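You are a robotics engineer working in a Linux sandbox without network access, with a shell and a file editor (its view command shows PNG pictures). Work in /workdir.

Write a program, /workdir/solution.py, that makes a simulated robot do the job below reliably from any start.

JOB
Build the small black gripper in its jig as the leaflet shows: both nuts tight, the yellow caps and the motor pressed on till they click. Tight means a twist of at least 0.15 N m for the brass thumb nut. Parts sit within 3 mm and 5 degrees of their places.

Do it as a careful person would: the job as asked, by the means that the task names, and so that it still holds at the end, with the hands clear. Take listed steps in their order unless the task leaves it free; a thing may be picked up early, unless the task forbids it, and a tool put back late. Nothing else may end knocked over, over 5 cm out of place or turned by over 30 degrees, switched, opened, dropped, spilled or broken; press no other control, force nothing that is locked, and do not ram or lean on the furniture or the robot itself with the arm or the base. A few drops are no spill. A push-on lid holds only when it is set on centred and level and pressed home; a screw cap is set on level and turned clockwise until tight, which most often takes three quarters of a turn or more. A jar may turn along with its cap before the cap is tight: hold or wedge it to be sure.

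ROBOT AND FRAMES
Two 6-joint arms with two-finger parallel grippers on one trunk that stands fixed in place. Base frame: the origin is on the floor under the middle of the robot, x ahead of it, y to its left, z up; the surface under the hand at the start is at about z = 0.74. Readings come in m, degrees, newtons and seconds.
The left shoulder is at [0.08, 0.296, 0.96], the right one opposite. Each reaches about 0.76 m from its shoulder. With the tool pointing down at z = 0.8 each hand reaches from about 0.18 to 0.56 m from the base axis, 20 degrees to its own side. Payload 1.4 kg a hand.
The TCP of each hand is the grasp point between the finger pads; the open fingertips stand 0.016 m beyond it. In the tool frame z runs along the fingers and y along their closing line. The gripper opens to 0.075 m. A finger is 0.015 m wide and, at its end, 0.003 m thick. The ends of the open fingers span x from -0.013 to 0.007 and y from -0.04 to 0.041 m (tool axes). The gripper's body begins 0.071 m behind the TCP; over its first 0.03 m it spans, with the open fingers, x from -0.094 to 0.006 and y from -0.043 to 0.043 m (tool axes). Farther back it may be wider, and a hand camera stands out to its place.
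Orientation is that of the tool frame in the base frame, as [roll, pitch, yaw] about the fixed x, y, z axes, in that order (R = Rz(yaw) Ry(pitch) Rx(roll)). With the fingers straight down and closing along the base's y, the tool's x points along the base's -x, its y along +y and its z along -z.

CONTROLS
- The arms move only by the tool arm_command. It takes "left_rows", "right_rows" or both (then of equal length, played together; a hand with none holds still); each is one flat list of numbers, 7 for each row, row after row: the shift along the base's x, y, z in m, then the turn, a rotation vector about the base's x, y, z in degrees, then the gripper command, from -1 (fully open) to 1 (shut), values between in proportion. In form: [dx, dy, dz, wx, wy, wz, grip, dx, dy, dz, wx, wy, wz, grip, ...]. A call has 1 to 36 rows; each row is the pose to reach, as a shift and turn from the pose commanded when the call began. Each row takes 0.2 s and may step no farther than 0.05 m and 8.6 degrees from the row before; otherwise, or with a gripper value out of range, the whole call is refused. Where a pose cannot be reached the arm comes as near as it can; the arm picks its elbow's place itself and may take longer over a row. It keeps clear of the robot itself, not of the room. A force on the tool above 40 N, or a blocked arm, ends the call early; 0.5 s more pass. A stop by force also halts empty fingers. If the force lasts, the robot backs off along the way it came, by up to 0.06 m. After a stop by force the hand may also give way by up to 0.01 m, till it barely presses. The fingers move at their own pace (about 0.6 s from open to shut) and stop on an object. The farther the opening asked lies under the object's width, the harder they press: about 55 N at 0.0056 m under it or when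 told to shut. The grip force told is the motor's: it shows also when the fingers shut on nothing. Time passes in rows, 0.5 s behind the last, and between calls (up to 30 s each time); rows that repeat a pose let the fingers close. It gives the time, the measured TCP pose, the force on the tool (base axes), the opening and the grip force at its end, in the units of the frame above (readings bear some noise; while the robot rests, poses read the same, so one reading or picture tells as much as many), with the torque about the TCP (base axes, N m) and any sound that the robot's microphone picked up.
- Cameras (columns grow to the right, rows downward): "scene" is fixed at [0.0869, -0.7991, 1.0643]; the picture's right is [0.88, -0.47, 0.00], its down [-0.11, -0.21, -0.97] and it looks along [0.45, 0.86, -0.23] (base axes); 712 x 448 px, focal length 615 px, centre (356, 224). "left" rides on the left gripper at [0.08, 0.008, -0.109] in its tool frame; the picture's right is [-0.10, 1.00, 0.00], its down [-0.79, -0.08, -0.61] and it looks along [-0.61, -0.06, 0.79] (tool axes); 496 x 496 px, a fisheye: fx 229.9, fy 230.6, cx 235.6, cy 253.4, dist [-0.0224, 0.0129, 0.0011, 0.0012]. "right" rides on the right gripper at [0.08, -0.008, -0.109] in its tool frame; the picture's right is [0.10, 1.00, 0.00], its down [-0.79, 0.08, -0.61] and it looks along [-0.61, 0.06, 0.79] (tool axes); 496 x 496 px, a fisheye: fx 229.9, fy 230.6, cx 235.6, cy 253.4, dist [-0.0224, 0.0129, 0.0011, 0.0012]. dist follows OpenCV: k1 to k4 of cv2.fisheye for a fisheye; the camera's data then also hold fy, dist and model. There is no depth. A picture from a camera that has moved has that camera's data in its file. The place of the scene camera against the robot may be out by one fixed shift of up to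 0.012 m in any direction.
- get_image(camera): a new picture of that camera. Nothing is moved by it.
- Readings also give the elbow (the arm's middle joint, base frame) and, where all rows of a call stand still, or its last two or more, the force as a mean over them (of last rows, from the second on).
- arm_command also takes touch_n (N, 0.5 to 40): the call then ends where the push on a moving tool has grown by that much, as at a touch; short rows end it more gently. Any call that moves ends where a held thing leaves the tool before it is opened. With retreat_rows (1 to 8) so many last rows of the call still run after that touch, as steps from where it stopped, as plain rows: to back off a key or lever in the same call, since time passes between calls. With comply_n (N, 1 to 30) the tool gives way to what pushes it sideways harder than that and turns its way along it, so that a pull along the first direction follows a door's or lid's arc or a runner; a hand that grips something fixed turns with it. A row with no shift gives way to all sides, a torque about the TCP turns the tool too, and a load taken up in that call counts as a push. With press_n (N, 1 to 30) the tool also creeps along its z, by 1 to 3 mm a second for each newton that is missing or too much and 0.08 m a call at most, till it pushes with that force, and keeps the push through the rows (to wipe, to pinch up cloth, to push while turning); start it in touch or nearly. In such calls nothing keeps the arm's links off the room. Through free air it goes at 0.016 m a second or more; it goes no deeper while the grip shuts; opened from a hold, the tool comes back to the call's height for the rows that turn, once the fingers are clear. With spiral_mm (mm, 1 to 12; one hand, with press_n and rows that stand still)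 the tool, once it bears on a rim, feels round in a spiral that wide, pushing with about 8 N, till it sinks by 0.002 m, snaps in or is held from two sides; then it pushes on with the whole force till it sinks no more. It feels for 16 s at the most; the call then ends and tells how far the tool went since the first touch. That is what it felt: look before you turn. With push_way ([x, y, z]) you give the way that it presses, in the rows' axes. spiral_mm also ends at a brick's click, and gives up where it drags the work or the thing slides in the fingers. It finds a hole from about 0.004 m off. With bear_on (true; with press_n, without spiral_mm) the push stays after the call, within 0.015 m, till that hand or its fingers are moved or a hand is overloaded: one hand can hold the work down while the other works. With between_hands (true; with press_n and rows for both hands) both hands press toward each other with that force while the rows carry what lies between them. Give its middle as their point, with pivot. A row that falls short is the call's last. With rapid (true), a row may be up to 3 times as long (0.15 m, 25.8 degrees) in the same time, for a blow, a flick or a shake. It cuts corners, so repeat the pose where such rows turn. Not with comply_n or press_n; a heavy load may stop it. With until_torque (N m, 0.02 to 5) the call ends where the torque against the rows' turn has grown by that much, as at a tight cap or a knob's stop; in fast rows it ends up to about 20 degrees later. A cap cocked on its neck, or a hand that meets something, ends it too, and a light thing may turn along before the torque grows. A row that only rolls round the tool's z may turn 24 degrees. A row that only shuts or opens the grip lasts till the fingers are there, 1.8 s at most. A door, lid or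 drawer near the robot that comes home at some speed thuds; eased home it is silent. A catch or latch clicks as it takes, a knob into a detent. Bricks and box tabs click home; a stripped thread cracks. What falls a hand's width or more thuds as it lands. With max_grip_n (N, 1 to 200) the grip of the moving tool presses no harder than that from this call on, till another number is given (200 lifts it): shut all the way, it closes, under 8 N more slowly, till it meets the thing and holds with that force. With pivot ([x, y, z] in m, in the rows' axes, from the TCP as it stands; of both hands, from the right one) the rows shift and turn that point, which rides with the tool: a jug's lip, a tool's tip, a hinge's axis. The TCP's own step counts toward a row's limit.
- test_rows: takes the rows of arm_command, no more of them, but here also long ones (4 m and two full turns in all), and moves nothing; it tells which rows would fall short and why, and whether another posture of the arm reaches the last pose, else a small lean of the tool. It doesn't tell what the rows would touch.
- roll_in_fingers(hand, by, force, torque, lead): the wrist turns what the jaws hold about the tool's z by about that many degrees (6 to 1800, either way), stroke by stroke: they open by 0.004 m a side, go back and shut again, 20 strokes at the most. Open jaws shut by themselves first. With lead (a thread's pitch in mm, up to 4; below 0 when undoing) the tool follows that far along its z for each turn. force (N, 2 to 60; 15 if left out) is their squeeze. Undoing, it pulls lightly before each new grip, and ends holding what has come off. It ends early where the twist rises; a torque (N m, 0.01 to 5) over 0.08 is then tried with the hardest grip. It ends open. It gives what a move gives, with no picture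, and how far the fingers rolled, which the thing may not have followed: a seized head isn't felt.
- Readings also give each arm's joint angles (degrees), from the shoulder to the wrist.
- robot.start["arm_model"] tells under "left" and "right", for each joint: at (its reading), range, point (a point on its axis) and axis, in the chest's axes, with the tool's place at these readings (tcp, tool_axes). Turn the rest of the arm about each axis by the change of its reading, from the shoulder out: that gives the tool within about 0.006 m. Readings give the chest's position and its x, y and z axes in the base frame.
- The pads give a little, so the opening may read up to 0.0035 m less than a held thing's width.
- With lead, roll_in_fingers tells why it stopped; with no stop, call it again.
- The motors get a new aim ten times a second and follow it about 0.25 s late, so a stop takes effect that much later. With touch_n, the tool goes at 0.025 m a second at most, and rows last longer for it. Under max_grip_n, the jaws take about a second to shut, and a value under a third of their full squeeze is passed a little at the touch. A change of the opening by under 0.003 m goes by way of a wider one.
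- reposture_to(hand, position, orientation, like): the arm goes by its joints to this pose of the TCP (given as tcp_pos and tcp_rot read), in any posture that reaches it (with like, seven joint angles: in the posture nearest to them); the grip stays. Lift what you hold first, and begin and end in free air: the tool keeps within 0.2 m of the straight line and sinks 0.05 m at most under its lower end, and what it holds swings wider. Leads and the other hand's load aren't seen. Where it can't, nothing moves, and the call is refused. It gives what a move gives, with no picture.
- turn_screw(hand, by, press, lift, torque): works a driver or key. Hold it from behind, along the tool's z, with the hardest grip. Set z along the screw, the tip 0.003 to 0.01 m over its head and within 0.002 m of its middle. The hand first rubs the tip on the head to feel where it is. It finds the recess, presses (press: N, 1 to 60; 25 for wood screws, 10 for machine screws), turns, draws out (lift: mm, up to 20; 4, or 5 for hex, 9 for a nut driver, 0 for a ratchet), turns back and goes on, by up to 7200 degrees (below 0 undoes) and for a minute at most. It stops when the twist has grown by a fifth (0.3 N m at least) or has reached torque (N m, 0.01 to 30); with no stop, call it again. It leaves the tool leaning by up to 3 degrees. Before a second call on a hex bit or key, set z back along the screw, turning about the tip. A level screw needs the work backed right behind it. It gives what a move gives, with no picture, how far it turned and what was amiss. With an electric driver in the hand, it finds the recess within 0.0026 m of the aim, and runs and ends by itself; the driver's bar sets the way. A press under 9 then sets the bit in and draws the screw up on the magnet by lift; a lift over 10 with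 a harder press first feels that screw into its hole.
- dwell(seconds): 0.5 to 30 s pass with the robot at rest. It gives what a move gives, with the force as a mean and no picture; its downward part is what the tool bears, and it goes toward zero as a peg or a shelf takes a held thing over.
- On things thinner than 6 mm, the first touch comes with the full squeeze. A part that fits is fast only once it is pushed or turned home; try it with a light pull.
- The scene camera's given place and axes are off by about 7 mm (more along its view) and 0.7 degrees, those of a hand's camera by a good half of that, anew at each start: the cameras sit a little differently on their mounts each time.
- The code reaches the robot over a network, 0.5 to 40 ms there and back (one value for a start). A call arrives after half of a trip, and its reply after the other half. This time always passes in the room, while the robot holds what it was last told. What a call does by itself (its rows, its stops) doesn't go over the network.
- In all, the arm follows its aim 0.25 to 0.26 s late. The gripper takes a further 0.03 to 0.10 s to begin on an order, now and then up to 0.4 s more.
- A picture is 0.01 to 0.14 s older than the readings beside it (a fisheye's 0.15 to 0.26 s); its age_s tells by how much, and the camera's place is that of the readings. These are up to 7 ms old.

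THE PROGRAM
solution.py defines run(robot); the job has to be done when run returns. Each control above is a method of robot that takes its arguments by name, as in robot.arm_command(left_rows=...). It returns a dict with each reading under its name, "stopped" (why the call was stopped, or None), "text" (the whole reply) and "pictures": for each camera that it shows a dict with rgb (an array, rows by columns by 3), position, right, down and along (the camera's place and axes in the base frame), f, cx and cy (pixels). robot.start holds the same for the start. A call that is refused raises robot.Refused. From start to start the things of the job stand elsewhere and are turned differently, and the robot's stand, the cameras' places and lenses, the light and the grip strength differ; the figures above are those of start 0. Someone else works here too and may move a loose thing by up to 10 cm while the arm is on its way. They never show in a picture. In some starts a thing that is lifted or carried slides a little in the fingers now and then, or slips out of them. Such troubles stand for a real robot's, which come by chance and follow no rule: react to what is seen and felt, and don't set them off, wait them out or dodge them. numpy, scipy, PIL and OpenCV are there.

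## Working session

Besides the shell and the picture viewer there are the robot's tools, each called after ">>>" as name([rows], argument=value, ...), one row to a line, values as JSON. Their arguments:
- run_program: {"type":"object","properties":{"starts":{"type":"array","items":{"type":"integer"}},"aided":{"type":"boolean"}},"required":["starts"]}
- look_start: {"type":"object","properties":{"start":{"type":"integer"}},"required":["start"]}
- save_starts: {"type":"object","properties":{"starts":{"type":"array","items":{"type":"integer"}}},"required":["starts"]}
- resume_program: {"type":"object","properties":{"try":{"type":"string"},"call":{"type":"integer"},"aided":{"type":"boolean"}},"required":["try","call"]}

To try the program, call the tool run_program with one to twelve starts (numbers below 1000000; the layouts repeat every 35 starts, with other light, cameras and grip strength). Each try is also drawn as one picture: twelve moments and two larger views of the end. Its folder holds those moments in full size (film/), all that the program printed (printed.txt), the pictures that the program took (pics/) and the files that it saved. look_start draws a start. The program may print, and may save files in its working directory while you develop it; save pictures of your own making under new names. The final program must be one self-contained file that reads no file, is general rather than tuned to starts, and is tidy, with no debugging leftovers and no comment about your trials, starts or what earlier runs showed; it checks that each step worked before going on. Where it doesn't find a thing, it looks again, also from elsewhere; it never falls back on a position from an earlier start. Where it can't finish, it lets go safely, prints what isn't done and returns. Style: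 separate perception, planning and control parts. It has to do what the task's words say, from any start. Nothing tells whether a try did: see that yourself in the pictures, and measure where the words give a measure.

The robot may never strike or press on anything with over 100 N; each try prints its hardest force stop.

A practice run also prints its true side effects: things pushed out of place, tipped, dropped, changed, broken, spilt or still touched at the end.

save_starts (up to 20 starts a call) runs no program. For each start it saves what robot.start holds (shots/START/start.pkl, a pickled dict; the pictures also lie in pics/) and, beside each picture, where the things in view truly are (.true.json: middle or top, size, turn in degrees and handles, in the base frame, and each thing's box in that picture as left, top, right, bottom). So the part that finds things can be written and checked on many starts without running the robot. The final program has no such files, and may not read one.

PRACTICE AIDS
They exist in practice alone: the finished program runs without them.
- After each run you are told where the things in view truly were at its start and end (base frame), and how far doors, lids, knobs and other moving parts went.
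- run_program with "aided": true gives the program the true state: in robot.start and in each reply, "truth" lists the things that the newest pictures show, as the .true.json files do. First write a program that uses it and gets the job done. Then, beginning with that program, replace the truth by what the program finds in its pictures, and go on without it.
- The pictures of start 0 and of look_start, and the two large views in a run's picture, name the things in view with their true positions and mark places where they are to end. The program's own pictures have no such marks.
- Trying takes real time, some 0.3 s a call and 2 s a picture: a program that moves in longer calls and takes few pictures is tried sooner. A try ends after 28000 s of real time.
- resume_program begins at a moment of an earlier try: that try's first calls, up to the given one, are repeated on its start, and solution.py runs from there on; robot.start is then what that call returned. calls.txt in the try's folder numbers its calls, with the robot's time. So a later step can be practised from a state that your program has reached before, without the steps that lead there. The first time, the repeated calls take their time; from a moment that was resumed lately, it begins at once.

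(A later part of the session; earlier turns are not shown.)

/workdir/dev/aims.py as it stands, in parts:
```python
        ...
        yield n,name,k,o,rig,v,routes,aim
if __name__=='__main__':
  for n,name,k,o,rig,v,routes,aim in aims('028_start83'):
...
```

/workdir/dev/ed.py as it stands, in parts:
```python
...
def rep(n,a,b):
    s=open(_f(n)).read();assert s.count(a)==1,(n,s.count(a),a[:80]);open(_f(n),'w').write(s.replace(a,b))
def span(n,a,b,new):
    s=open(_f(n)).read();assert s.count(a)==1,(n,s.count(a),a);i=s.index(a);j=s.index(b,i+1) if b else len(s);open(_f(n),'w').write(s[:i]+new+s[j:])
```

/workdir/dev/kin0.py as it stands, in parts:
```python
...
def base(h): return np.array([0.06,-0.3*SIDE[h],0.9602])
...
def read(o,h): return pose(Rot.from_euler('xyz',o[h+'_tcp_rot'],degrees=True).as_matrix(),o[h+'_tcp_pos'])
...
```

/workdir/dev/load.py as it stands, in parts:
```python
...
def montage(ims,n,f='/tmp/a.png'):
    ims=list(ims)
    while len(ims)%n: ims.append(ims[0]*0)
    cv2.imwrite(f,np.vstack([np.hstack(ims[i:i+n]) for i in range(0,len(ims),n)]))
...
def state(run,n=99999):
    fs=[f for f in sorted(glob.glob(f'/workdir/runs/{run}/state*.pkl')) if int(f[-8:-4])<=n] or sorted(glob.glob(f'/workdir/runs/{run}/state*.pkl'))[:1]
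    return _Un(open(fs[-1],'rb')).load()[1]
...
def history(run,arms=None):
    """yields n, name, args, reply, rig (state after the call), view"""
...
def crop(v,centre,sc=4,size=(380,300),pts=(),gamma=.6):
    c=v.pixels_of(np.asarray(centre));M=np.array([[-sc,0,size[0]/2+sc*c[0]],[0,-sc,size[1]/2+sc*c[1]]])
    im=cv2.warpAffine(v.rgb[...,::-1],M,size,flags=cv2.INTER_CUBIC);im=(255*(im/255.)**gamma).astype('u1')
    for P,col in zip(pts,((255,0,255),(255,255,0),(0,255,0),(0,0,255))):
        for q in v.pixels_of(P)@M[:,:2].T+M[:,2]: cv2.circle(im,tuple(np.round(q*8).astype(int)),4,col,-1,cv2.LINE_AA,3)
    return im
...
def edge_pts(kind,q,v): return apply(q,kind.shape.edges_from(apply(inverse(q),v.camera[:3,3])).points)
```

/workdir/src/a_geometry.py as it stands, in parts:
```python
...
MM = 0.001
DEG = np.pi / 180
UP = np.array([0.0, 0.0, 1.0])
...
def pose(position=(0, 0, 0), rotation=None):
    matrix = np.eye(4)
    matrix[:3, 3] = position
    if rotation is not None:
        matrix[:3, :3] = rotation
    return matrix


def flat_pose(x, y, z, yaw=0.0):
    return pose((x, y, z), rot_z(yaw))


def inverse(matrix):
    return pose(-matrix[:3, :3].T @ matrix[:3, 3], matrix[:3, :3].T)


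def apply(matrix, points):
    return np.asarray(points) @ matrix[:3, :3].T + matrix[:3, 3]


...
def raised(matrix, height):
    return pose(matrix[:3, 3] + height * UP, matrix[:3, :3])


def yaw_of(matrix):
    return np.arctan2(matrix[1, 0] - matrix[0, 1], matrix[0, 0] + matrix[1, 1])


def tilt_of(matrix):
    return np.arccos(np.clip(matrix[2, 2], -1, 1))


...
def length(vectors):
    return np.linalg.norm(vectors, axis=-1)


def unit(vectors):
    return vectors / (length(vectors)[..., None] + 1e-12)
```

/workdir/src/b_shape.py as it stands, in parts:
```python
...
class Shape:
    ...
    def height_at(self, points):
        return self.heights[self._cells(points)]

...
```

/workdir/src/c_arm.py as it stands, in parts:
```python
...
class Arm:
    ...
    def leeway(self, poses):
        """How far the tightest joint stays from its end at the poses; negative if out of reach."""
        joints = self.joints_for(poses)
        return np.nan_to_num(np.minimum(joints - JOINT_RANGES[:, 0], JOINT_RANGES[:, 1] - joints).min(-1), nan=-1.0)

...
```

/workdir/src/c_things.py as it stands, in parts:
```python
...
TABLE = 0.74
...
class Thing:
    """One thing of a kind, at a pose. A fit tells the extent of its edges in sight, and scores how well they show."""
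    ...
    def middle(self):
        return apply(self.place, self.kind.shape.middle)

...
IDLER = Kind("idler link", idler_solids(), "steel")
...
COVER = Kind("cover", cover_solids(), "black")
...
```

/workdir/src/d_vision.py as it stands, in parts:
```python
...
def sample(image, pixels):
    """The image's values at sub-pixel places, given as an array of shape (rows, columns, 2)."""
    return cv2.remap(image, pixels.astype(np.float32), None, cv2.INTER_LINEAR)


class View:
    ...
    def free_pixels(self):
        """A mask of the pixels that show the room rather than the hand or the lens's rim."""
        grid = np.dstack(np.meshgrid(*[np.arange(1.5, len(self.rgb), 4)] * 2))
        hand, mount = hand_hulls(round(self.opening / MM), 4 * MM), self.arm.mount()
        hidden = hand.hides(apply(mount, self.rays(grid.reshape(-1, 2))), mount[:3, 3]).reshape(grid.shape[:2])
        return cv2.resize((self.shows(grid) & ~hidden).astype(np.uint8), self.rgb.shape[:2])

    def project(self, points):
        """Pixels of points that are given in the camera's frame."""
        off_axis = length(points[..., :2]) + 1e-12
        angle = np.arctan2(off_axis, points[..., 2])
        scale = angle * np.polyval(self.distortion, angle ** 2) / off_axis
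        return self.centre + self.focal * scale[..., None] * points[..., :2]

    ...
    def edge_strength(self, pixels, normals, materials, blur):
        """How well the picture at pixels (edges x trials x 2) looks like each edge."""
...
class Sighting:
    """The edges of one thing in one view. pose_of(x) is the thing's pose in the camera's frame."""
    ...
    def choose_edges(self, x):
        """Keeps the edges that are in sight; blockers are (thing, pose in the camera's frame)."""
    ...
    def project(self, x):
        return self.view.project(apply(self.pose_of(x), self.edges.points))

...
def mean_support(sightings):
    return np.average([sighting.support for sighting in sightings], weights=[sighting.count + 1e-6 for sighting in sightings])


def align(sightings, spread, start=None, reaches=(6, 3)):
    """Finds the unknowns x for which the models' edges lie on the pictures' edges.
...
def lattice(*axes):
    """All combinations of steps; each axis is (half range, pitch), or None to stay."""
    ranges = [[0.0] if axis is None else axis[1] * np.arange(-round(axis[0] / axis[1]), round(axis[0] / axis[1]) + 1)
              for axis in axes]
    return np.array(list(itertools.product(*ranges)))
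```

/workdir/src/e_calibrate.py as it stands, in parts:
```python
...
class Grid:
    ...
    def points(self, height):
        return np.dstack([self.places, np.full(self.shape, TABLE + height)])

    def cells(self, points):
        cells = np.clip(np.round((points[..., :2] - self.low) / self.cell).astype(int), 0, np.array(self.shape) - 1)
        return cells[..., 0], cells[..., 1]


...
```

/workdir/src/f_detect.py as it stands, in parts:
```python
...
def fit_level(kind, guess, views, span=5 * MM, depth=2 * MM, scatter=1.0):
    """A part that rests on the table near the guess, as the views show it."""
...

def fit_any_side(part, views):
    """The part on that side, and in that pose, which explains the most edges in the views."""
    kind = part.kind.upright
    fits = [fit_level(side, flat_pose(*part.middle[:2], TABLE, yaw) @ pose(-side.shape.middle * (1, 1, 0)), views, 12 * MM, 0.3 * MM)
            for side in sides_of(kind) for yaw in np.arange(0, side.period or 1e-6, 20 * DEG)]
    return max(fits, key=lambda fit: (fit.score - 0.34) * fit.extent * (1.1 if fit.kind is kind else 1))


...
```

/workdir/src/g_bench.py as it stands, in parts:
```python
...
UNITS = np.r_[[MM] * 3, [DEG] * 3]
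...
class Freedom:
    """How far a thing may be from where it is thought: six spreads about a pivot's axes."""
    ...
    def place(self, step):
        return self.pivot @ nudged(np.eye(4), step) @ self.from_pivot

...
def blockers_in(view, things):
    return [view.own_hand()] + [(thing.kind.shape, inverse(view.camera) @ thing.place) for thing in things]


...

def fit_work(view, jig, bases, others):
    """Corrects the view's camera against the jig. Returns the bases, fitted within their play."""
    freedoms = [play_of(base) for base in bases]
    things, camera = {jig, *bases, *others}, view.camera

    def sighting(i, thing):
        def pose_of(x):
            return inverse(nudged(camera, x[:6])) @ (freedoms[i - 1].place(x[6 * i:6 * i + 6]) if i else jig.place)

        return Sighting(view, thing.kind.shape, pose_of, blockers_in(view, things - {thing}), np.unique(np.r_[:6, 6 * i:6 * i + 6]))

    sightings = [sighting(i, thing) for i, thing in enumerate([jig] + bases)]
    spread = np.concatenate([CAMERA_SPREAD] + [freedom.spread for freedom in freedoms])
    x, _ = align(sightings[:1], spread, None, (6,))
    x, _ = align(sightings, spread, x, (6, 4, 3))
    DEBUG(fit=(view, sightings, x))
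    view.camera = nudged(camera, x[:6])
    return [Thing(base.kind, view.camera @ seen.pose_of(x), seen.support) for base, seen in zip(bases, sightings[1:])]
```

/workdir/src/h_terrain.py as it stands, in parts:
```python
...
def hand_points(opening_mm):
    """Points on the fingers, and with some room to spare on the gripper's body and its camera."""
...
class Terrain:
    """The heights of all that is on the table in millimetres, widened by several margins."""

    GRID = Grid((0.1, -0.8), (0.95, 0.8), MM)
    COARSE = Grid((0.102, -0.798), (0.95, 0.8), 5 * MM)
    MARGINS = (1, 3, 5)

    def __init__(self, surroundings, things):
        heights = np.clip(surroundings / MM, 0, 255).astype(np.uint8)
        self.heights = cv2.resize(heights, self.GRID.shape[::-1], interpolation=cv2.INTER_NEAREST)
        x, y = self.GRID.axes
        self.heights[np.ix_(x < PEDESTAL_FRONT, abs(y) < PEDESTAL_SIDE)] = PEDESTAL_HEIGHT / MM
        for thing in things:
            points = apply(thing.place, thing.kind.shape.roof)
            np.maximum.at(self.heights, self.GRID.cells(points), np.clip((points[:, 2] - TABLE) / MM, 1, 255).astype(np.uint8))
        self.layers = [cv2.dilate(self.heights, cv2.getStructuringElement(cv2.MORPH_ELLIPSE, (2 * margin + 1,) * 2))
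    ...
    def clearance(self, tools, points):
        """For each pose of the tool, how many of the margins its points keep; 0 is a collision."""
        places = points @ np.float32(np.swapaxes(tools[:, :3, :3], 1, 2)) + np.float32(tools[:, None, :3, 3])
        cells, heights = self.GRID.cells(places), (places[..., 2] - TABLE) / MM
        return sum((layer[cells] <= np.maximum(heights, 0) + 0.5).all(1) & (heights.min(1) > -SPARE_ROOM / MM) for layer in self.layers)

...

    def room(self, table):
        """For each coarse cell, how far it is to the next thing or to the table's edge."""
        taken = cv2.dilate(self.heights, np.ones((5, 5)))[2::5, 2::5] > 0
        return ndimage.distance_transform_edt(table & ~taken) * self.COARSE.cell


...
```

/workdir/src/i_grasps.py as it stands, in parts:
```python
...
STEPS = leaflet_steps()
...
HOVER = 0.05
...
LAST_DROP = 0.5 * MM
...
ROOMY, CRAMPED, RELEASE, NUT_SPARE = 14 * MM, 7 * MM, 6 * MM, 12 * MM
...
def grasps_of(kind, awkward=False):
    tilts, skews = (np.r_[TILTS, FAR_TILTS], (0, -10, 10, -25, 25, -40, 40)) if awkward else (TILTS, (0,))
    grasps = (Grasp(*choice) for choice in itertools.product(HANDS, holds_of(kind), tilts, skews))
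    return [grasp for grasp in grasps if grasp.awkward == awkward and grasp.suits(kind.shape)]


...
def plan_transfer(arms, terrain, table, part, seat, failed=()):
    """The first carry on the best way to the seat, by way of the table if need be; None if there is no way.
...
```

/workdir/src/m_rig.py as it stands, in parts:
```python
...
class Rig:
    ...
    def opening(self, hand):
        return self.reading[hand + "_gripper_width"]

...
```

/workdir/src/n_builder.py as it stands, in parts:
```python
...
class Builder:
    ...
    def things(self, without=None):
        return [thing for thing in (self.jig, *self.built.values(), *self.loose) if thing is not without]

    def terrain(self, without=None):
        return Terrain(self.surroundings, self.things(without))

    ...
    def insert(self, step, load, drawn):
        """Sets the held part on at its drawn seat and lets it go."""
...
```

View /workdir/runs/032_start32/film.png

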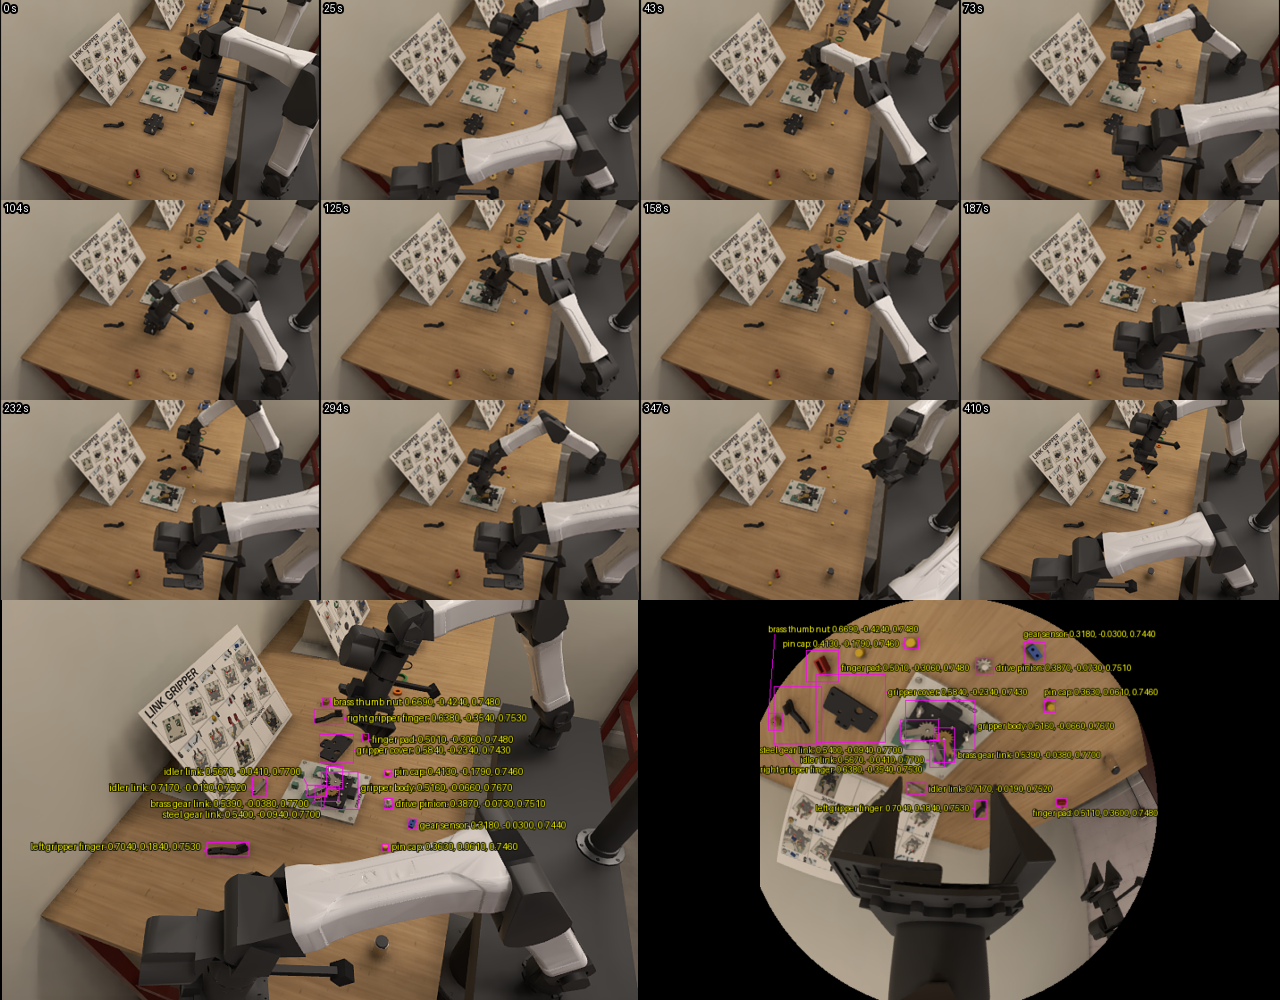

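```bash
cd /workdir && ls shots | sort -n | tr '\n' ' '; cat src/c_arm.py | sed -n 1,97p; cat > /tmp/v2.py <<'E'
exec(open('/workdir/dev/load.py').read())
b=state('032_start32');p=[t for t in b.loose if t.kind is IDLER][0]
print(p.middle,yaw_of(p.place)/DEG,b.jig.middle,yaw_of(b.jig.place)/DEG,[length(p.middle[:2]-a.base[:2]) for a in b.arms.values()])
T=b.terrain(p);T0=Terrain(b.surroundings,[b.jig]);T1=Terrain(b.surroundings*0,[])
for g in grasps_of(IDLER)+grasps_of(IDLER,True):
    t=raised(p.place,TABLE-p.place[2,3]+LAST_DROP)@g.tool;a=b.arms[g.hand];l=a.leeway(np.array([t,raised(t,HOVER)]))/DEG
    if l[0]>0: print(g.hand,g.width/MM,round(g.tilt/DEG),'skew',round((g.span-g.width)/MM*2),round(g.level/MM,1),l.round(),[x.clearance(t[None],hand_points(round(g.opening(ROOMY)/MM)))[0] for x in(T,T0,T1)],round(yaw_of(t)/DEG))
E
python /tmp/v2.py | sed 's/np.int64//g' > /tmp/o.txt; wc -l /tmp/o.txt; head -1 /tmp/o.txt; grep left /tmp/o.txt | head -20; grep right /tmp/o.txt | sort -k3,3n | head -12
```

```text
0 1 2 3 4 5 6 7 8 9 10 11 12 13 14 15 16 17 18 19 SHOULDER_OUT, UPPER_ARM, WRIST = 0.02, 0.264, 0.074
FOREARM, FLANGE = np.array([-0.06, 0, 0.245]), np.array([0.044, 0, 0.1663])
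JOINT_STIFFNESS = np.array([80, 80, 80, 10, 10, 10])
JOINT_RANGES = np.array([(-140, 140), (-85, 115), (20, 170), (-86, 86), (-86, 86), (-116, 116)]) * DEG


def tool_rotation(heading, tilt, roll=0.0):
    """The fingers point down, leaning by tilt towards the heading; the camera trails behind."""
    return rot_z(heading) @ rot_x(roll) @ rot_y(np.pi - tilt)


class Arm:
    """The kinematics of one arm, with the errors of its joints and of its camera's mount.

    The errors are: six joint offsets, six for the mount, the sag of three joints under the
    arm's weight, the lean of its stand, and the play of the joints.
    """

    ERROR_SPREAD = np.r_[np.array([0.8, 0.8, 0.8, 3, 3, 3]) * DEG, 4.5 * MM, 3 * MM, 4.5 * MM, [0.4 * DEG] * 3,
                         [0.8 * DEG] * 3, 0.3 * DEG, 1.0 * DEG, np.array([0.12] + [0.05] * 5) * DEG]

    def __init__(self, hand, chest):
        side = OUTWARD[hand]
        self.hand, self.base = hand, np.asarray(chest) + (0.0603, 0.3 * side, 0)
        self.drawn_mount = pose((0.0802, 0.008 * side, -0.1095),
                                rot_z(5.58 * DEG * side) @ rot_y(-37.76 * DEG) @ rot_z(np.pi / 2))
        self.errors = np.zeros(len(self.ERROR_SPREAD))

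    def forward(self, joints):
        """The tool's pose for an arm without errors, which is how the robot reckons."""
        turn, position = rot_z(joints[0]), self.base
        for link, angle in zip(((SHOULDER_OUT, 0, 0), (0, 0, UPPER_ARM), FOREARM), joints[1:4]):
            position, turn = position + turn @ link, turn @ rot_y(angle)
        position, turn = position + turn[:, 2] * WRIST, turn @ rot_x(joints[4]) @ rot_z(joints[5])
        return pose(position + turn @ FLANGE, turn)

    def backward(self, poses):
        """The inverse of forward, for any number of poses; not a number where out of reach."""
        wrist = poses[..., :3, 3] - poses[..., :3, :3] @ FLANGE - self.base
        swing = np.arctan2(wrist[..., 1], wrist[..., 0])
        cos, sin = np.cos(swing)[..., None], np.sin(swing)[..., None]
        ahead, aside = cos * poses[..., 0, :3] + sin * poses[..., 1, :3], cos * poses[..., 1, :3] - sin * poses[..., 0, :3]
        pitch = np.arctan2(ahead[..., 2], poses[..., 2, 2]) % (2 * np.pi)
        out = length(wrist[..., :2]) - SHOULDER_OUT - WRIST * np.sin(pitch)
        up = wrist[..., 2] - WRIST * np.cos(pitch)
        forearm = length(FOREARM)
        fold = (out ** 2 + up ** 2 - UPPER_ARM ** 2 - forearm ** 2) / (2 * UPPER_ARM * forearm)
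        bend = np.arccos(np.where(abs(fold) <= 1, fold, np.nan))
        shoulder = np.arctan2(out, up) - np.arctan2(forearm * np.sin(bend), UPPER_ARM + forearm * np.cos(bend))
        elbow = bend - np.arctan2(FOREARM[0], FOREARM[2])
        return np.stack([swing, shoulder, elbow, pitch - shoulder - elbow, np.arcsin(np.clip(-aside[..., 2], -1, 1)),
                         np.arctan2(aside[..., 0], aside[..., 1])], -1)

    def deviation(self, joints, errors):
        """How far the links stand off what the motors read."""
        levers = np.sin(np.cumsum(joints[..., 1:4], -1) - (0, 0.24, 0)) * (0.75, 0.48, 0.17)
        loads = np.cumsum(levers[..., ::-1], -1)[..., ::-1] * (1, 2, 6)
        deviation = np.zeros(joints.shape) + errors[:6]
        deviation[..., 1:4] += errors[12:15] * (loads - (0.9, 1.0, 0.3))
        return deviation

    def tool(self, joints, trend=0.0, errors=None):
        """The tool's true pose; trend is the way that each joint last turned."""
        errors = self.errors if errors is None else errors
        return self.lean(errors) @ self.forward(joints + self.deviation(joints, errors) - trend * errors[17:])

    def lean(self, errors):
        return pose(self.base, rot_x(errors[15]) @ rot_y(errors[16])) @ pose(-self.base)

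    def mount(self, errors=None):
        return nudged(self.drawn_mount, (self.errors if errors is None else errors)[6:12])

    def joints_for(self, poses):
        """The motor angles that bring the tool truly to the poses."""
        joints = self.backward(inverse(self.lean(self.errors)) @ poses)
        return joints - self.deviation(joints - self.errors[:6], self.errors)

    def leeway(self, poses):
        """How far the tightest joint stays from its end at the poses; negative if out of reach."""
        joints = self.joints_for(poses)
        return np.nan_to_num(np.minimum(joints - JOINT_RANGES[:, 0], JOINT_RANGES[:, 1] - joints).min(-1), nan=-1.0)

    def strain(self, joints, point, forces):
        """How far beyond their angles the soft joints have to aim to push with the forces at the point."""
        riding = apply(inverse(self.tool(joints)), point)
        levers = np.array([apply(self.tool(joints + step), riding) - point for step in np.eye(6) * 1e-4]) * 1e4
        return np.asarray(forces) @ levers.T / JOINT_STIFFNESS

    def bearing(self, point):
        return np.arctan2(point[1] - self.base[1], point[0] - self.base[0])

    def station(self, bearing, reach, height, tilt):
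        """A pose that faces away from the shoulder, at a height above the table."""
        x, y, _ = self.base + rot_z(bearing) @ (reach, 0, 0)
        return pose((x, y, TABLE + height), tool_rotation(bearing, tilt))


22 /tmp/o.txt
[0.73 0.   0.75] -103.00485943226293 [ 0.56 -0.05  0.75] -88.23050686391866 [np.float64(0.7288830842271533), np.float64(0.7318390529388149)]
right 5.8 57 skew 0 10.5 [4. 5.] [(0), (0), (3)] 17
right 5.8 57 skew 10 10.5 [6. 6.] [(0), (0), (3)] 27
right 5.8 57 skew 10 10.5 [6. 6.] [(0), (0), (3)] 27
right 5.8 57 skew 25 10.5 [1. 2.] [(0), (0), (3)] 32
right 5.8 57 skew 25 10.5 [7. 7.] [(0), (0), (3)] 22
right 5.8 57 skew 40 10.5 [4. 5.] [(0), (0), (3)] 17
right 5.8 57 skew 40 10.5 [4. 5.] [(0), (0), (3)] 17
right 5.8 60 skew 0 17.1 [12. 13.] [(0), (0), (3)] 37
right 5.8 60 skew 0 17.1 [17. 18.] [(0), (0), (3)] 17
right 5.8 60 skew 10 17.1 [ 9. 10.] [(0), (0), (3)] 7
right 5.8 60 skew 10 17.1 [ 9. 10.] [(0), (0), (3)] 7
right 5.8 60 skew 10 17.1 [18. 19.] [(0), (0), (3)] 27
```

```bash
cd /workdir && cp -r src old/src_032 && cat dev/ed.py; sed -n 1,106p src/a_geometry.py; sed -n 70,94p src/c_things.py; cat dev/harness.py; cat dev/x2.py
```

```text
import glob
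def _f(n): return glob.glob(f'/workdir/src/{n}*.py')[0] if '/' not in n else '/workdir/'+n
def rep(n,a,b):
    s=open(_f(n)).read();assert s.count(a)==1,(n,s.count(a),a[:80]);open(_f(n),'w').write(s.replace(a,b))
def span(n,a,b,new):
    s=open(_f(n)).read();assert s.count(a)==1,(n,s.count(a),a);i=s.index(a);j=s.index(b,i+1) if b else len(s);open(_f(n),'w').write(s[:i]+new+s[j:])
"""Builds the link gripper in its jig, step by step as the leaflet shows.

The file has five parts: geometry, models of the things, perception, planning and control.
Poses are 4 x 4 matrices in metres. The things' drawings are in millimetres, in the jig's
axes: x to the right, y towards the gripper's finger tips, z up.
"""
import collections
import contextlib
import functools
import itertools

import cv2
import numpy as np
from scipy import ndimage
from scipy.spatial import ConvexHull, cKDTree
from scipy.spatial.transform import Rotation

# ======================================================================================
# Geometry
# ======================================================================================

MM = 0.001
DEG = np.pi / 180
UP = np.array([0.0, 0.0, 1.0])
HANDS = ("left", "right")
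OTHER = {"left": "right", "right": "left"}
OUTWARD = {"left": 1.0, "right": -1.0}


def rot_x(angle):
    c, s = np.cos(angle), np.sin(angle)
    return np.array([[1, 0, 0], [0, c, -s], [0, s, c]])


def rot_y(angle):
    c, s = np.cos(angle), np.sin(angle)
    return np.array([[c, 0, s], [0, 1, 0], [-s, 0, c]])


def rot_z(angle):
    c, s = np.cos(angle), np.sin(angle)
    return np.array([[c, -s, 0], [s, c, 0], [0, 0, 1]])


def rot_of(vector):
    return cv2.Rodrigues(np.asarray(vector, float))[0]


def vector_of(rotation):
    return Rotation.from_matrix(rotation).as_rotvec()


def pose(position=(0, 0, 0), rotation=None):
    matrix = np.eye(4)
    matrix[:3, 3] = position
    if rotation is not None:
        matrix[:3, :3] = rotation
    return matrix


def flat_pose(x, y, z, yaw=0.0):
    return pose((x, y, z), rot_z(yaw))


def inverse(matrix):
    return pose(-matrix[:3, :3].T @ matrix[:3, 3], matrix[:3, :3].T)


def apply(matrix, points):
    return np.asarray(points) @ matrix[:3, :3].T + matrix[:3, 3]


def nudged(matrix, step):
    """The pose shifted by step[:3] and turned about its own origin by step[3:], in outer axes."""
    return pose(matrix[:3, 3] + step[:3], rot_of(step[3:]) @ matrix[:3, :3])


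def difference(to, since):
    """The step for which nudged(since, step) equals to."""
    return np.r_[to[:3, 3] - since[:3, 3], vector_of(to[:3, :3] @ since[:3, :3].T)]


def raised(matrix, height):
    return pose(matrix[:3, 3] + height * UP, matrix[:3, :3])


def yaw_of(matrix):
    return np.arctan2(matrix[1, 0] - matrix[0, 1], matrix[0, 0] + matrix[1, 1])


def tilt_of(matrix):
    return np.arccos(np.clip(matrix[2, 2], -1, 1))


def wrapped(angle, period=2 * np.pi):
    return (angle + period / 2) % period - period / 2


def length(vectors):
    return np.linalg.norm(vectors, axis=-1)


def unit(vectors):
    return vectors / (length(vectors)[..., None] + 1e-12)



def cover_solids():
    holes = [circle(at * (side, 1), size) for side in (-1, 1) for at, size in ((GEAR_PIN, 7.5), (IDLER_PIN, 7.5), (STUD, 6.3))]
    return [Solid("black", 0, 6, PLATE_OUTLINE, holes + [circle(PINION_PIN, 17)])]


class Kind:
    """A kind of thing: its shape, its colour at the height shown_at, and the turn that maps it on itself."""

    def __init__(self, name, solids, tone=None, period=360, shown_at=5):
        self.name, self.shape, self.tone = name, Shape(solids), tone
        self.period, self.shown_at = period * DEG, shown_at * MM
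        self.upright, self.rest = self, np.eye(4)


class ToppledKind:
    """A kind of part that lies on another of its sides. It is found and held like a kind of its own."""

    def __init__(self, upright, turn):
        self.upright, self.rest = upright, pose(-(upright.shape.points @ turn[2]).min() * UP, turn)
        self.shape = ToppledShape(upright.shape, self.rest)
        self.tone = "steel" if upright is MOTOR else upright.tone
        self.period, self.shown_at = 2 * np.pi, self.shape.middle[2]



# ---- development harness (not part of the final program) ----
import pickle as _pk, time as _time, os as _os, glob as _glob, json as _json, traceback as _tb
np.set_printoptions(precision=1, suppress=True, linewidth=220, floatmode='fixed')
U = np.r_[[MM] * 3, [DEG] * 3]
_log = None; _rec = None
def DEBUG(*a, **k):
    if a: print('%3d' % _rec.n, *[('%.2f' % v if isinstance(v, float) else v) for v in a], file=_log, flush=True)
    if 'fit' in k:
        v, sights, x = k['fit']
        if _ov.get('n') != _rec.n:
            _ov.update(n=_rec.n, L=[])
        _ov['L'].append(np.vstack([s.project(x) for s in sights] + [np.zeros((0, 2))]))
        if len(sights) == 1 and sights[0].shape is not JIG.shape: _ov.update(c=v.project(apply(sights[0].pose_of(x), sights[0].shape.middle)), sc=3 if sights[0].shape.radius < 0.04 else 2)
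        c, sc = _ov.get('c', (240, 240)), _ov.get('sc', 2)
        M = np.array([[-sc, 0, 190 + sc * c[0]], [0, -sc, 120 + sc * c[1]]], float)
        im = cv2.warpAffine(v.rgb[..., ::-1], M, (380, 260), flags=cv2.INTER_CUBIC); im = (255 * (im / 255.) ** 0.7).astype('u1'); raw = im.copy()
        for P, col in zip(_ov['L'], ((255, 0, 255), (255, 255, 0), (0, 255, 0), (0, 0, 255))):
            for q in P @ M[:, :2].T + M[:, 2]: cv2.circle(im, tuple(np.round(q * 8).astype(int)), 3, col, -1, cv2.LINE_AA, 3)
        cv2.imwrite('fit%04d.jpg' % _rec.n, np.hstack([raw, im]), [cv2.IMWRITE_JPEG_QUALITY, 93])
_ov = {}
def TRUE(thing):
    T = _rec.last.get('truth') or []
    T = T.get('things', []) if isinstance(T, dict) else T
    T = [t for t in T if thing.kind.upright.name.split()[-1] in t['name'].split()[-1]]
    if not T: return ''
    t = min(T, key=lambda t: length(np.array(t['centre']) - thing.middle))
    return 'TRUE %s' % np.r_[(t['centre'] - thing.middle) / MM, wrapped(t['yaw'] - yaw_of(thing.place) / DEG, thing.kind.period / DEG or 360), t.get('tilt', 0)]
class _P(_pk.Pickler):
    def persistent_id(s, o):
        if isinstance(o, Kind): return ('kind', o.name)
        if isinstance(o, ToppledKind): return ('side', o.upright.name, o.rest[2, :3].tolist())
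        if isinstance(o, _Rec): return ('robot', 0)
        if isinstance(o, type) and globals().get(o.__name__) is o and o.__module__ == Kind.__module__: return ('class', o.__name__)
class _Un(_pk.Unpickler):
    def persistent_load(s, p):
        if p[0] == 'robot': return _rec
        if p[0] == 'class': return globals()[p[1]]
        k = [k for k in globals().values() if isinstance(k, Kind) and k.name == p[1]][0]
        return k if p[0] == 'kind' else max(sides_of(k), key=lambda s: s.rest[2, :3] @ p[2])
class _Rec:
    def __init__(s, robot):
        s._r = robot; s.start = robot.start; s.Refused = robot.Refused; s.n = 0; s.last = robot.start
        s._f = open('calls.pkl', 'wb'); _pk.dump(('start', {}, robot.start), s._f)
    def __getattr__(s, name):
        if name.startswith('_'): raise AttributeError(name)
        def call(**k):
            o = getattr(s._r, name)(**k); s.n += 1
            _pk.dump((name, k, o), s._f); s._f.flush(); s.last = o
            if name != 'get_image':
                extra = [l for l in o['text'].split('\n') if not l.startswith(('left_', 'right_', 'chest', 'time', 'stops so far')) and 'joints allow' not in l]
                if extra: DEBUG('   [t=%.0f]' % o.get('time_s', 0), ' | '.join(extra)[:400])
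            return o
        return call
def _key(o): return '%s_%s' % ('_'.join('%.3f' % v for v in o['left_tcp_pos']), '_'.join('%.3f' % v for v in o['right_tcp_pos']))
def SAVE(b, tag, *extra):
    if 'time_s' not in _rec.last: b.rig.reading = _rec.dwell(seconds=0.5)
    o = _rec.last
    with open('state%04d.pkl' % _rec.n, 'wb') as f: _P(f).dump((_rec.n, b, extra))
    with open('/workdir/runs/index.txt', 'a') as f: print(_os.path.abspath('state%04d.pkl' % _rec.n), *o['left_tcp_pos'], *o['right_tcp_pos'], o['time_s'] * 1e-4, file=f)
    DEBUG('SAVED', tag, 't=%.0f' % o['time_s'])
def run(robot):
    global _log, _rec
    cv2.setNumThreads(1); t = _time.time(); _log = open('log.txt', 'w'); _rec = _Rec(robot); o = robot.start
    try:
        if o['time_s'] > 0:
            rows = [l.split() for l in open('/workdir/runs/index.txt')][::-1]
            gap, f = min((length(np.array(r[1:], float) - np.r_[o['left_tcp_pos'], o['right_tcp_pos'], o['time_s'] * 1e-4]), r[0]) for r in rows)
            if 'STATE' in globals(): gap, f = 1, STATE
            _rec.n, b, extra = _Un(open(f, 'rb')).load(); DEBUG('resumed', f, gap * 1000); b.rig.heard = []
            if gap > 0.0015:
                b.rig.reading = o; _rec.n += 1000
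                for h in HANDS: b.rig.aim[h] = b.rig._read_pose(h); b.rig.joints[h] = b.arms[h].backward(b.rig.aim[h])
            for l, t_ in b.built.items(): t_.place = b.jig.place @ STEPS[l].seat
        else:
            b, extra = Builder(_rec), (); b.survey(); SAVE(b, 'survey')
        experiment(b, *extra)
    except Exception:
        DEBUG(_tb.format_exc()); print(_tb.format_exc()[-90:])
    print('real %.0f cpu %.0f' % (_time.time() - t, _time.process_time()))
def topple(b, part, angle, drop, tries=4):
    global righting_turns
    real = righting_turns
    if part.kind is part.kind.upright: part.kind = ToppledKind(part.kind, np.eye(3))
    def turns(kind):
        poses = []
        for heading in {hold[1] for hold in holds_of(kind)}:
            turn = rot_y(angle * DEG) @ rot_z(-heading * DEG)
            if (turn @ kind.rest[:3, 2])[2] < kind.rest[2, 2] - .1 and (kind.upright.period < 4 or abs(np.sin(heading * DEG)) > .85):
                poses.append(pose(np.r_[-turn[:2] @ kind.shape.middle, drop + 2 * MM - (kind.shape.points @ turn[2]).min()], turn))
        return poses
    righting_turns = turns
    try:
        for _ in range(tries):
            tr = plan_transfer(b.arms, b.terrain(part), b.table, part, None)
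            if tr is None: DEBUG('cannot topple'); break
            try: b.carry(STEPS['body'], tr)
            except Setback as s:
                DEBUG('setback', s)
                if isinstance(s, Lost): b.lose(part)
                b.recover()
            if b.lost: return
        b.lose(part)
    finally: righting_turns = real
def experiment(b, *extra):
    for kind, tilts, drop in TASKS:
        step = [s for s in STEPS.values() if s.kind is kind][0]
        DEBUG('NOTE TOPPLE', kind.name, tilts)
        try:
            part = min([p for p in b.loose if p.kind is kind], key=lambda p: p.middle[0])
            for tilt in tilts:
                topple(b, part, tilt, drop if tilt == tilts[-1] else 0)
                b.search_near(b.lost.pop()); part = b.loose[-1]; SAVE(b, 'toppled')
            failed = []
            for _ in range(6):
                if part.kind is kind or part.kind.upright is not kind: break
                tr = plan_transfer(b.arms, b.terrain(part), b.table, part, None, failed)
                if tr is None: DEBUG('NOTE no plan'); break
                try: b.carry(step, tr)
                except Setback as s:
                    DEBUG('setback', s); failed.append(tr.grasp)
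                    if isinstance(s, Lost): b.lose(part)
                    b.recover()
                if b.lost: b.search_near(b.lost.pop()); part = b.loose[-1]
        except Exception:
            DEBUG(_tb.format_exc()); b.recover(); b.lost = []
TASKS = [(MOTOR, (60,), 0.02), (STEEL_LINK, (87, 55), 0.02), (NUT, (87, 86), 0), (BRASS_LINK, (110,), 0.05), (CAP, (87,), 0.01), (COVER, (40,), 0.03)]
```

```bash
cd /workdir && grep -n "class Grid" -A22 src/*.py | cut -d- -f3- | head -30; cat > /tmp/e1.py <<'E'
import sys;sys.path.insert(0,'/workdir/dev')
from ed import *
rep('g_bench','''def fit_work(view''','''def best_shown(kind, places, views, masks):
    """Of poses that are turned about alike, the one at which the views best show the kind's edges within their masks."""
    scores = np.zeros(len(places))
    for view, mask in zip(views, masks):
        seen = inverse(view.camera) @ places
        sighting = Sighting(view, kind.shape, seen.__getitem__)
        sighting.choose_edges(len(places) // 2)
        if sighting.count >= 6:
            some = np.random.default_rng(0).permutation(sighting.count)[:90]
            pixels = view.project(np.inner(sighting.edges.points[some], seen[:, :3, :3]) + seen[:, :3, 3])
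            strength = view.edge_strength(pixels, sighting.normals[some], sighting.edges.materials[some], 1.6)
            scores += np.average((strength / (strength + 8.0) - 0.25) * sample(mask, pixels), 0, sighting.share[some])
    return Thing(kind, places[scores.argmax()], scores.max())


def fit_freely(guess, views, others):
    """A part near the guess, at any slant, as the views show it."""
    def sighting(view):
        return Sighting(view, guess.kind.shape, lambda x: inverse(view.camera) @ freedom.place(x), blockers_in(view, others))

    freedom = Freedom(guess, np.array([2.5, 2.5, 1.5, 4, 4, 4]) * UNITS)
    sightings = [sighting(view) for view in views]
    x, _ = align(sightings, freedom.spread, None, (6, 4, 3))
    return Thing(guess.kind, freedom.place(x), mean_support(sightings), sum(sighting.share.sum() for sighting in sightings))


def find_on_work(views, rests, work):
    """A part that has come to lie on the work, or None. Each of the rests is a kind, with poses that it may have."""
    masks = [view.free_pixels() for view in views]
    guesses = sorted((best_shown(kind, places, views, masks) for kind, places in rests), key=lambda guess: -guess.score)[:20]
    fits = [fit_freely(guess, views, work) for guess in guesses]
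    FITS[:] = zip(guesses, fits)  # dev
    fits = [fit for fit, guess in zip(fits, guesses) if fit.middle[2] > guess.middle[2] - 4 * MM]
    return max(fits, key=merit, default=None)


FITS = []  # dev
def fit_work(view''')
rep('f_detect','''def fit_any_side(part, views):
    """The part on that side, and in that pose, which explains the most edges in the views."""
    kind = part.kind.upright
    fits = [fit_level(side, flat_pose(*part.middle[:2], TABLE, yaw) @ pose(-side.shape.middle * (1, 1, 0)), views, 12 * MM, 0.3 * MM)
            for side in sides_of(kind) for yaw in np.arange(0, side.period or 1e-6, 20 * DEG)]
    return max(fits, key=lambda fit: (fit.score - 0.34) * fit.extent * (1.1 if fit.kind is kind else 1))
''','''def merit(fit):
    """How many more edges a fit explains than chance would; an upright part is a little likelier."""
    return (fit.score - 0.34) * fit.extent * (1.1 if fit.kind is fit.kind.upright else 1)


def fit_any_side(part, views):
    """The part on that side, and in that pose, which explains the most edges in the views."""
    return max((fit_level(side, flat_pose(*part.middle[:2], TABLE, yaw) @ pose(-side.shape.middle * (1, 1, 0)), views, 12 * MM, 0.3 * MM)
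                for side in sides_of(part.kind.upright) for yaw in np.arange(0, side.period or 1e-6, 20 * DEG)), key=merit)
''')
rep('h_terrain','''    def room(self''','''    def resting_poses(self, shape, spots, yaw):
        """How a part that is turned by yaw comes to rest over each of the spots: at the slant that brings it lowest."""
        ring = 2.5 * MM * np.array([(1, 0, 0), (0, 1, 0), (-1, 0, 0), (0, -1, 0)])
        inward = (shape.height_at(shape.sole[:, None] + ring) > shape.low[2]).sum(1)
        centred = flat_pose(0, 0, 0, yaw) @ pose(-shape.sole.mean(0))
        feet = apply(centred, shape.sole[inward == inward.max()][::2])[:, :2]
        grounds = self.heights[self.GRID.cells(feet[:, None] + spots)].astype(np.float32)
        slopes = lattice((0.64, 0.08), (0.64, 0.08))
        levels = np.array([(grounds - np.float32(feet @ slope / MM)[:, None]).max(0) for slope in slopes])
        slants = slopes[(levels + 0.5 * length(slopes)[:, None]).argmin(0)]
        places = np.tile(np.eye(4), (len(spots), 1, 1))
        places[:, :3, :3] = Rotation.from_rotvec(np.cross(np.c_[unit(slants), 0 * slants[:, 0]], UP) * np.arctan(length(slants))[:, None]).as_matrix()
        places[:, :3, 3] = np.c_[spots, TABLE + levels.min(0) * MM]
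        return places @ centred

    def rests_near(self, kind, point):
        """Yields the ways in which a part may lie after a fall over the point: each side and turn, with its poses."""
        spots = point[:2] + lattice((0.045, 3 * MM), (0.045, 3 * MM))
        for side in sides_of(kind):
            for yaw in np.arange(0, side.period or 1e-6, 4 * MM / side.shape.radius):
                yield side, self.resting_poses(side.shape, spots, yaw)

    def room(self''')
E
python /tmp/e1.py; cat > /tmp/v3.py <<'E'
exec(open('/workdir/dev/load.py').read())
run='032_start118';b=state(run,677);p=b.lost[0];print(p.middle/MM,b.jig.middle/MM)
V=[]
for n,name,k,o,rig,v in history(run):
    if v and 677<n<684: V.append(v);print(n)
    if n>684: break
work=[b.jig,*b.built.values()]
for v in V: fit_work(v,b.jig,[],work)
t=time.time();R=list(b.terrain().rests_near(COVER,p.middle));print(time.time()-t,len(R))
f=find_on_work(V,R,work);print(time.time()-t)
for g,x in FITS: print(g.kind.rest[2,2],round(g.score,2),g.middle/MM,round(yaw_of(g.place)/DEG),round(tilt_of(g.place)/DEG),'->',round(x.score,2),round(merit(x)),x.middle/MM,round(yaw_of(x.place)/DEG),round(tilt_of(x.place)/DEG))
montage([crop(v,f.middle,3,(600,480),[edge_pts(f.kind,f.place,v)]) for v in V],2)
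E
python /tmp/v3.py
```

```text
src/e_calibrate.py:8:class Grid:
    """Square cells over the table; rows run along the base's x and columns along its y."""

    def __init__(self, low, high, cell):
        self.low, self.cell = np.asarray(low, float), cell
        self.axes = [np.arange(start, end, cell) for start, end in zip(low, high)]
        self.shape = tuple(len(axis) for axis in self.axes)

    @classmethod
    def around(cls, point, reach):
        return cls(point[:2] - reach, point[:2] + reach, 2 * MM)

    def places(self):
        return np.dstack(np.meshgrid(*self.axes, indexing="ij"))

    def points(self, height):
        return np.dstack([self.places, np.full(self.shape, TABLE + height)])

    def cells(self, points):
        cells = np.clip(np.round((points[..., :2] - self.low) / self.cell).astype(int), 0, np.array(self.shape) - 1)
        return cells[..., 0], cells[..., 1]

[532.81 -41.12 743.  ] [560.52  -4.14 752.7 ]
680
683
12.18906044960022 202
17.07580852508545
-1.0 0.28 [502.02 -16.37 780.09] -91 22 -> 0.19 -50 [504.3  -14.89 777.25] -92 23
1.0 0.24 [498.63  -8.23 779.12] 83 29 -> 0.21 -50 [500.18  -5.4  777.33] 82 29
-1.0 0.24 [512.17 -42.11 786.55] -101 6 -> 0.22 -40 [512.56 -41.86 786.91] -101 6
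-1.0 0.23 [529.19 -61.8  781.88] 119 33 -> 0.19 -54 [529.87 -61.79 779.44] 116 33
-1.0 0.22 [499.15 -12.61 777.9 ] -98 22 -> 0.22 -43 [499.97 -10.69 776.29] -98 35
-1.0 0.22 [501.97 -13.77 779.04] -87 26 -> 0.18 -52 [504.99 -14.65 776.55] -91 23
-1.0 0.21 [572.28 -10.51 784.44] -11 16 -> 0.21 -37 [572.43  -8.71 784.43] -11 18
1.0 0.21 [523.55  -0.12 779.55] -130 14 -> 0.18 -55 [525.85   0.23 777.87] -135 12
-1.0 0.21 [496.05 -10.12 778.25] -94 29 -> 0.21 -44 [499.93 -10.65 776.35] -98 35
1.0 0.2 [501.69 -12.05 781.27] 90 29 -> 0.19 -62 [502.65 -12.82 779.3 ] 89 34
1.0 0.2 [564.59   8.54 780.29] -58 10 -> 0.23 -29 [564.5    7.54 778.35] -50 6
1.0 0.2 [501.62 -14.53 778.98] 86 26 -> 0.21 -50 [501.1  -10.   777.57] 84 36
-1.0 0.2 [567.82   4.37 779.36] 122 16 -> 0.21 -32 [566.28   5.72 778.19] 120 20
-1.0 0.2 [504.98 -17.13 781.08] -83 22 -> 0.19 -51 [509.51 -15.69 777.82] -85 17
1.0 0.19 [574.29  -5.25 781.45] 18 13 -> 0.21 -41 [573.08  -6.86 781.52] 16 13
1.0 0.19 [498.75  -0.45 779.79] 93 29 -> 0.21 -49 [496.34  -1.9  779.41] 89 35
1.0 0.19 [528.34  -7.41 777.81] -144 13 -> 0.19 -54 [527.98  -5.47 777.8 ] -138 17
1.0 0.19 [532.16  -0.78 779.25] 29 14 -> 0.19 -50 [533.44  -1.01 776.76] 29 15
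-1.0 0.18 [575.02  -7.89 781.58] -15 13 -> 0.18 -44 [576.42  -6.56 781.63] -16 13
-1.0 0.18 [516.1  -20.75 786.09] 115 22 -> 0.18 -56 [514.64 -18.3  781.77] 115 25
```

View /tmp/a.png

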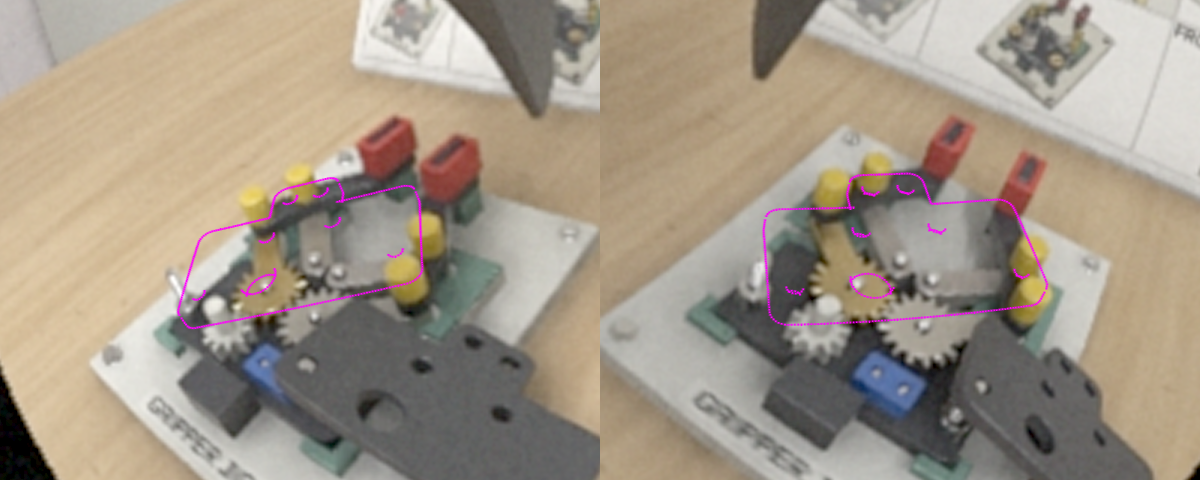

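```bash
cd /workdir && cat > /tmp/e1.py <<'E'
import sys;sys.path.insert(0,'/workdir/dev')
from ed import *
span('h_terrain','    def resting_poses','    def room(self','''    def resting_poses(self, shape, spots, yaw):
        """How a part that is turned by yaw comes to rest over each of the spots: at the slant that brings it lowest."""
        ring = 2.5 * MM * np.array([(1, 0, 0), (0, 1, 0), (-1, 0, 0), (0, -1, 0)])
        inward = (shape.height_at(shape.sole[:, None] + ring) > shape.low[2]).sum(1)
        centred = flat_pose(0, 0, 0, yaw) @ pose(-shape.sole.mean(0))
        feet = apply(centred, shape.sole[inward == inward.max()][::2])[:, :2]
        step, slopes = MM / 8, lattice((0.64, 0.08), (0.64, 0.08))
        grounds = self.heights[self.GRID.cells(feet[:, None] + spots)] * np.int16(8)
        levels = np.array([(grounds - np.int16(feet @ slope / step)[:, None]).max(0) for slope in slopes]) * step
        x, y = slopes[(levels + 0.5 * MM * length(slopes)[:, None]).argmin(0)].T
        places = np.tile(np.eye(4), (len(spots), 1, 1))
        places[:, :3, :3] = Rotation.from_rotvec(unit(np.c_[y, -x, 0 * x]) * np.arctan(np.hypot(x, y))[:, None]).as_matrix()
        places[:, :3, 3] = np.c_[spots, TABLE + levels.min(0)]
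        return places @ centred

    def rests_near(self, kind, point):
        """Yields the ways in which a fallen part may lie in the patch round the point: a side, with poses of one turn."""
        spots = point + lattice((self.PATCH / 2, 4 * MM), (self.PATCH / 2, 4 * MM))
        for side in sides_of(kind):
            for yaw in np.arange(0, side.period or 1e-6, 5 * MM / side.shape.radius):
                yield side, self.resting_poses(side.shape, spots, yaw)

''')
rep('h_terrain','    MARGINS = (1, 3, 5)\n','    MARGINS = (1, 3, 5)\n    PATCH = 0.088\n')
rep('h_terrain','* np.int16(8)','.astype(np.int16) * 8')
rep('h_terrain','spots)] .astype','spots)].astype')
E
python /tmp/e1.py; cat > dev/astray.py <<'E'
exec(open('/workdir/dev/load.py').read())
def test(run,sn,ns,kind,point=None,drop=(),show=3):
    b=state(run,sn);point=b.lost[0].middle if point is None else point
    for d in drop: point=b.built.pop(d).middle
    V=[]
    for n,name,k,o,rig,v in history(run):
        if n in ns: V.append(v)
        if n>max(ns): break
    work=[b.jig,*b.built.values()]
    for v in V: fit_work(v,b.jig,[],work)
    T=b.terrain();F=[]
    for off in sorted(lattice((1,1),(1,1))*T.PATCH,key=length):
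        t=time.time();f=find_on_work(V,T.rests_near(kind,point[:2]+off),b.things())
        if not f: continue
        F.append(f);i=[x for g,x in FITS].index(f);g=FITS[i][0];x=f
        print(round(time.time()-t),off/MM,i,g.kind.rest[2,2].round(1),round(g.score,2),(g.middle/MM).round(),round(yaw_of(g.place)/DEG),round(tilt_of(g.place)/DEG),'->',round(x.score,2),round(merit(x)),(x.middle/MM).round(),round(yaw_of(x.place)/DEG),round(tilt_of(x.place)/DEG))
    f=max(F,key=merit)
    tr=plan_transfer(b.arms,T,b.table,f,b.jig.place@[s for s in STEPS.values() if s.kind is kind][0].seat)
    print(tr and (tr.grasp.hand,tr.grasp.width,tr.grasp.tilt/DEG,tr.cost))
    return [crop(v,f.middle,3,(500,380),[edge_pts(f.kind,f.place,v)]) for v in V]
if __name__=='__main__':
    montage(test('032_start118',677,(680,683),COVER)+test('032_start30',238,(237,272,335),IDLER,0,['right idler link']),3)
E
python dev/astray.py
```

```text
6 [0. 0.] 14 1.0 0.18 [566.   7. 780.] -59 10 -> 0.24 -28 [565.   8. 778.] -50 6
6 [-88.   0.] 7 -1.0 0.07 [427.   4. 743.] -91 0 -> 0.07 -59 [428.   3. 743.] -90 0
6 [  0. -88.] 15 1.0 0.1 [540. -92. 765.] -82 27 -> 0.43 28 [540. -91. 763.] -85 23
6 [ 0. 88.] 19 -1.0 0.15 [518.  49. 784.] 94 34 -> 0.2 -25 [515.  47. 783.] 97 34
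6 [88.  0.] 11 -1.0 0.17 [575. -11. 781.] -10 13 -> 0.24 -27 [574. -11. 779.] -6 11
6 [-88. -88.] 17 -1.0 0.09 [ 473. -130.  752.] 4 13 -> 0.21 -28 [ 469. -128.  751.] 1 5
6 [-88.  88.] 1 -1.0 0.12 [486.  15. 769.] 94 20 -> 0.17 -54 [487.  16. 767.] 90 21
6 [ 88. -88.] 17 -1.0 -0.15 [ 580. -123.  743.] -1 0 -> 0.13 -45 [ 580. -124.  744.] 0 6
7 [88. 88.] 15 1.0 0.31 [610.  22. 793.] 90 6 -> 0.24 -26 [614.  23. 792.] 90 12
('right', 0.034, np.float64(29.999999999999996), np.float64(3.6707864559067374))
5 [0. 0.] 3 0.0 0.96 [497. -76. 764.] 77 9 -> 0.45 25 [492. -75. 764.] 86 8
5 [-88.   0.] 2 0.0 1.05 [465. -70. 760.] 96 33 -> 0.48 42 [464. -73. 759.] 97 51
5 [  0. -88.] 0 0.0 1.04 [ 554. -147.  745.] 163 23 -> 0.38 8 [ 558. -145.  743.] 162 32
5 [ 0. 88.] 16 0.0 0.84 [499.   2. 766.] 135 37 -> 0.42 20 [501.  -0. 763.] 135 38
5 [88.  0.] 15 0.0 0.79 [597. -39. 751.] 154 39 -> 0.51 23 [597. -33. 749.] 163 59
5 [-88. -88.] 2 0.0 0.77 [ 482. -100.  756.] -91 0 -> 0.46 21 [484. -91. 755.] -92 31
4 [-88.  88.] 18 -0.9 0.93 [423.  -6. 762.] 61 0 -> 0.39 13 [423.  -6. 760.] 58 10
5 [ 88. -88.] 10 0.0 0.83 [ 562. -147.  744.] 163 34 -> 0.39 11 [ 561. -145.  744.] 159 43
5 [88. 88.] 18 0.0 0.5 [575.  56. 746.] -81 0 -> 0.45 19 [577.  53. 744.] -91 4
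None
```

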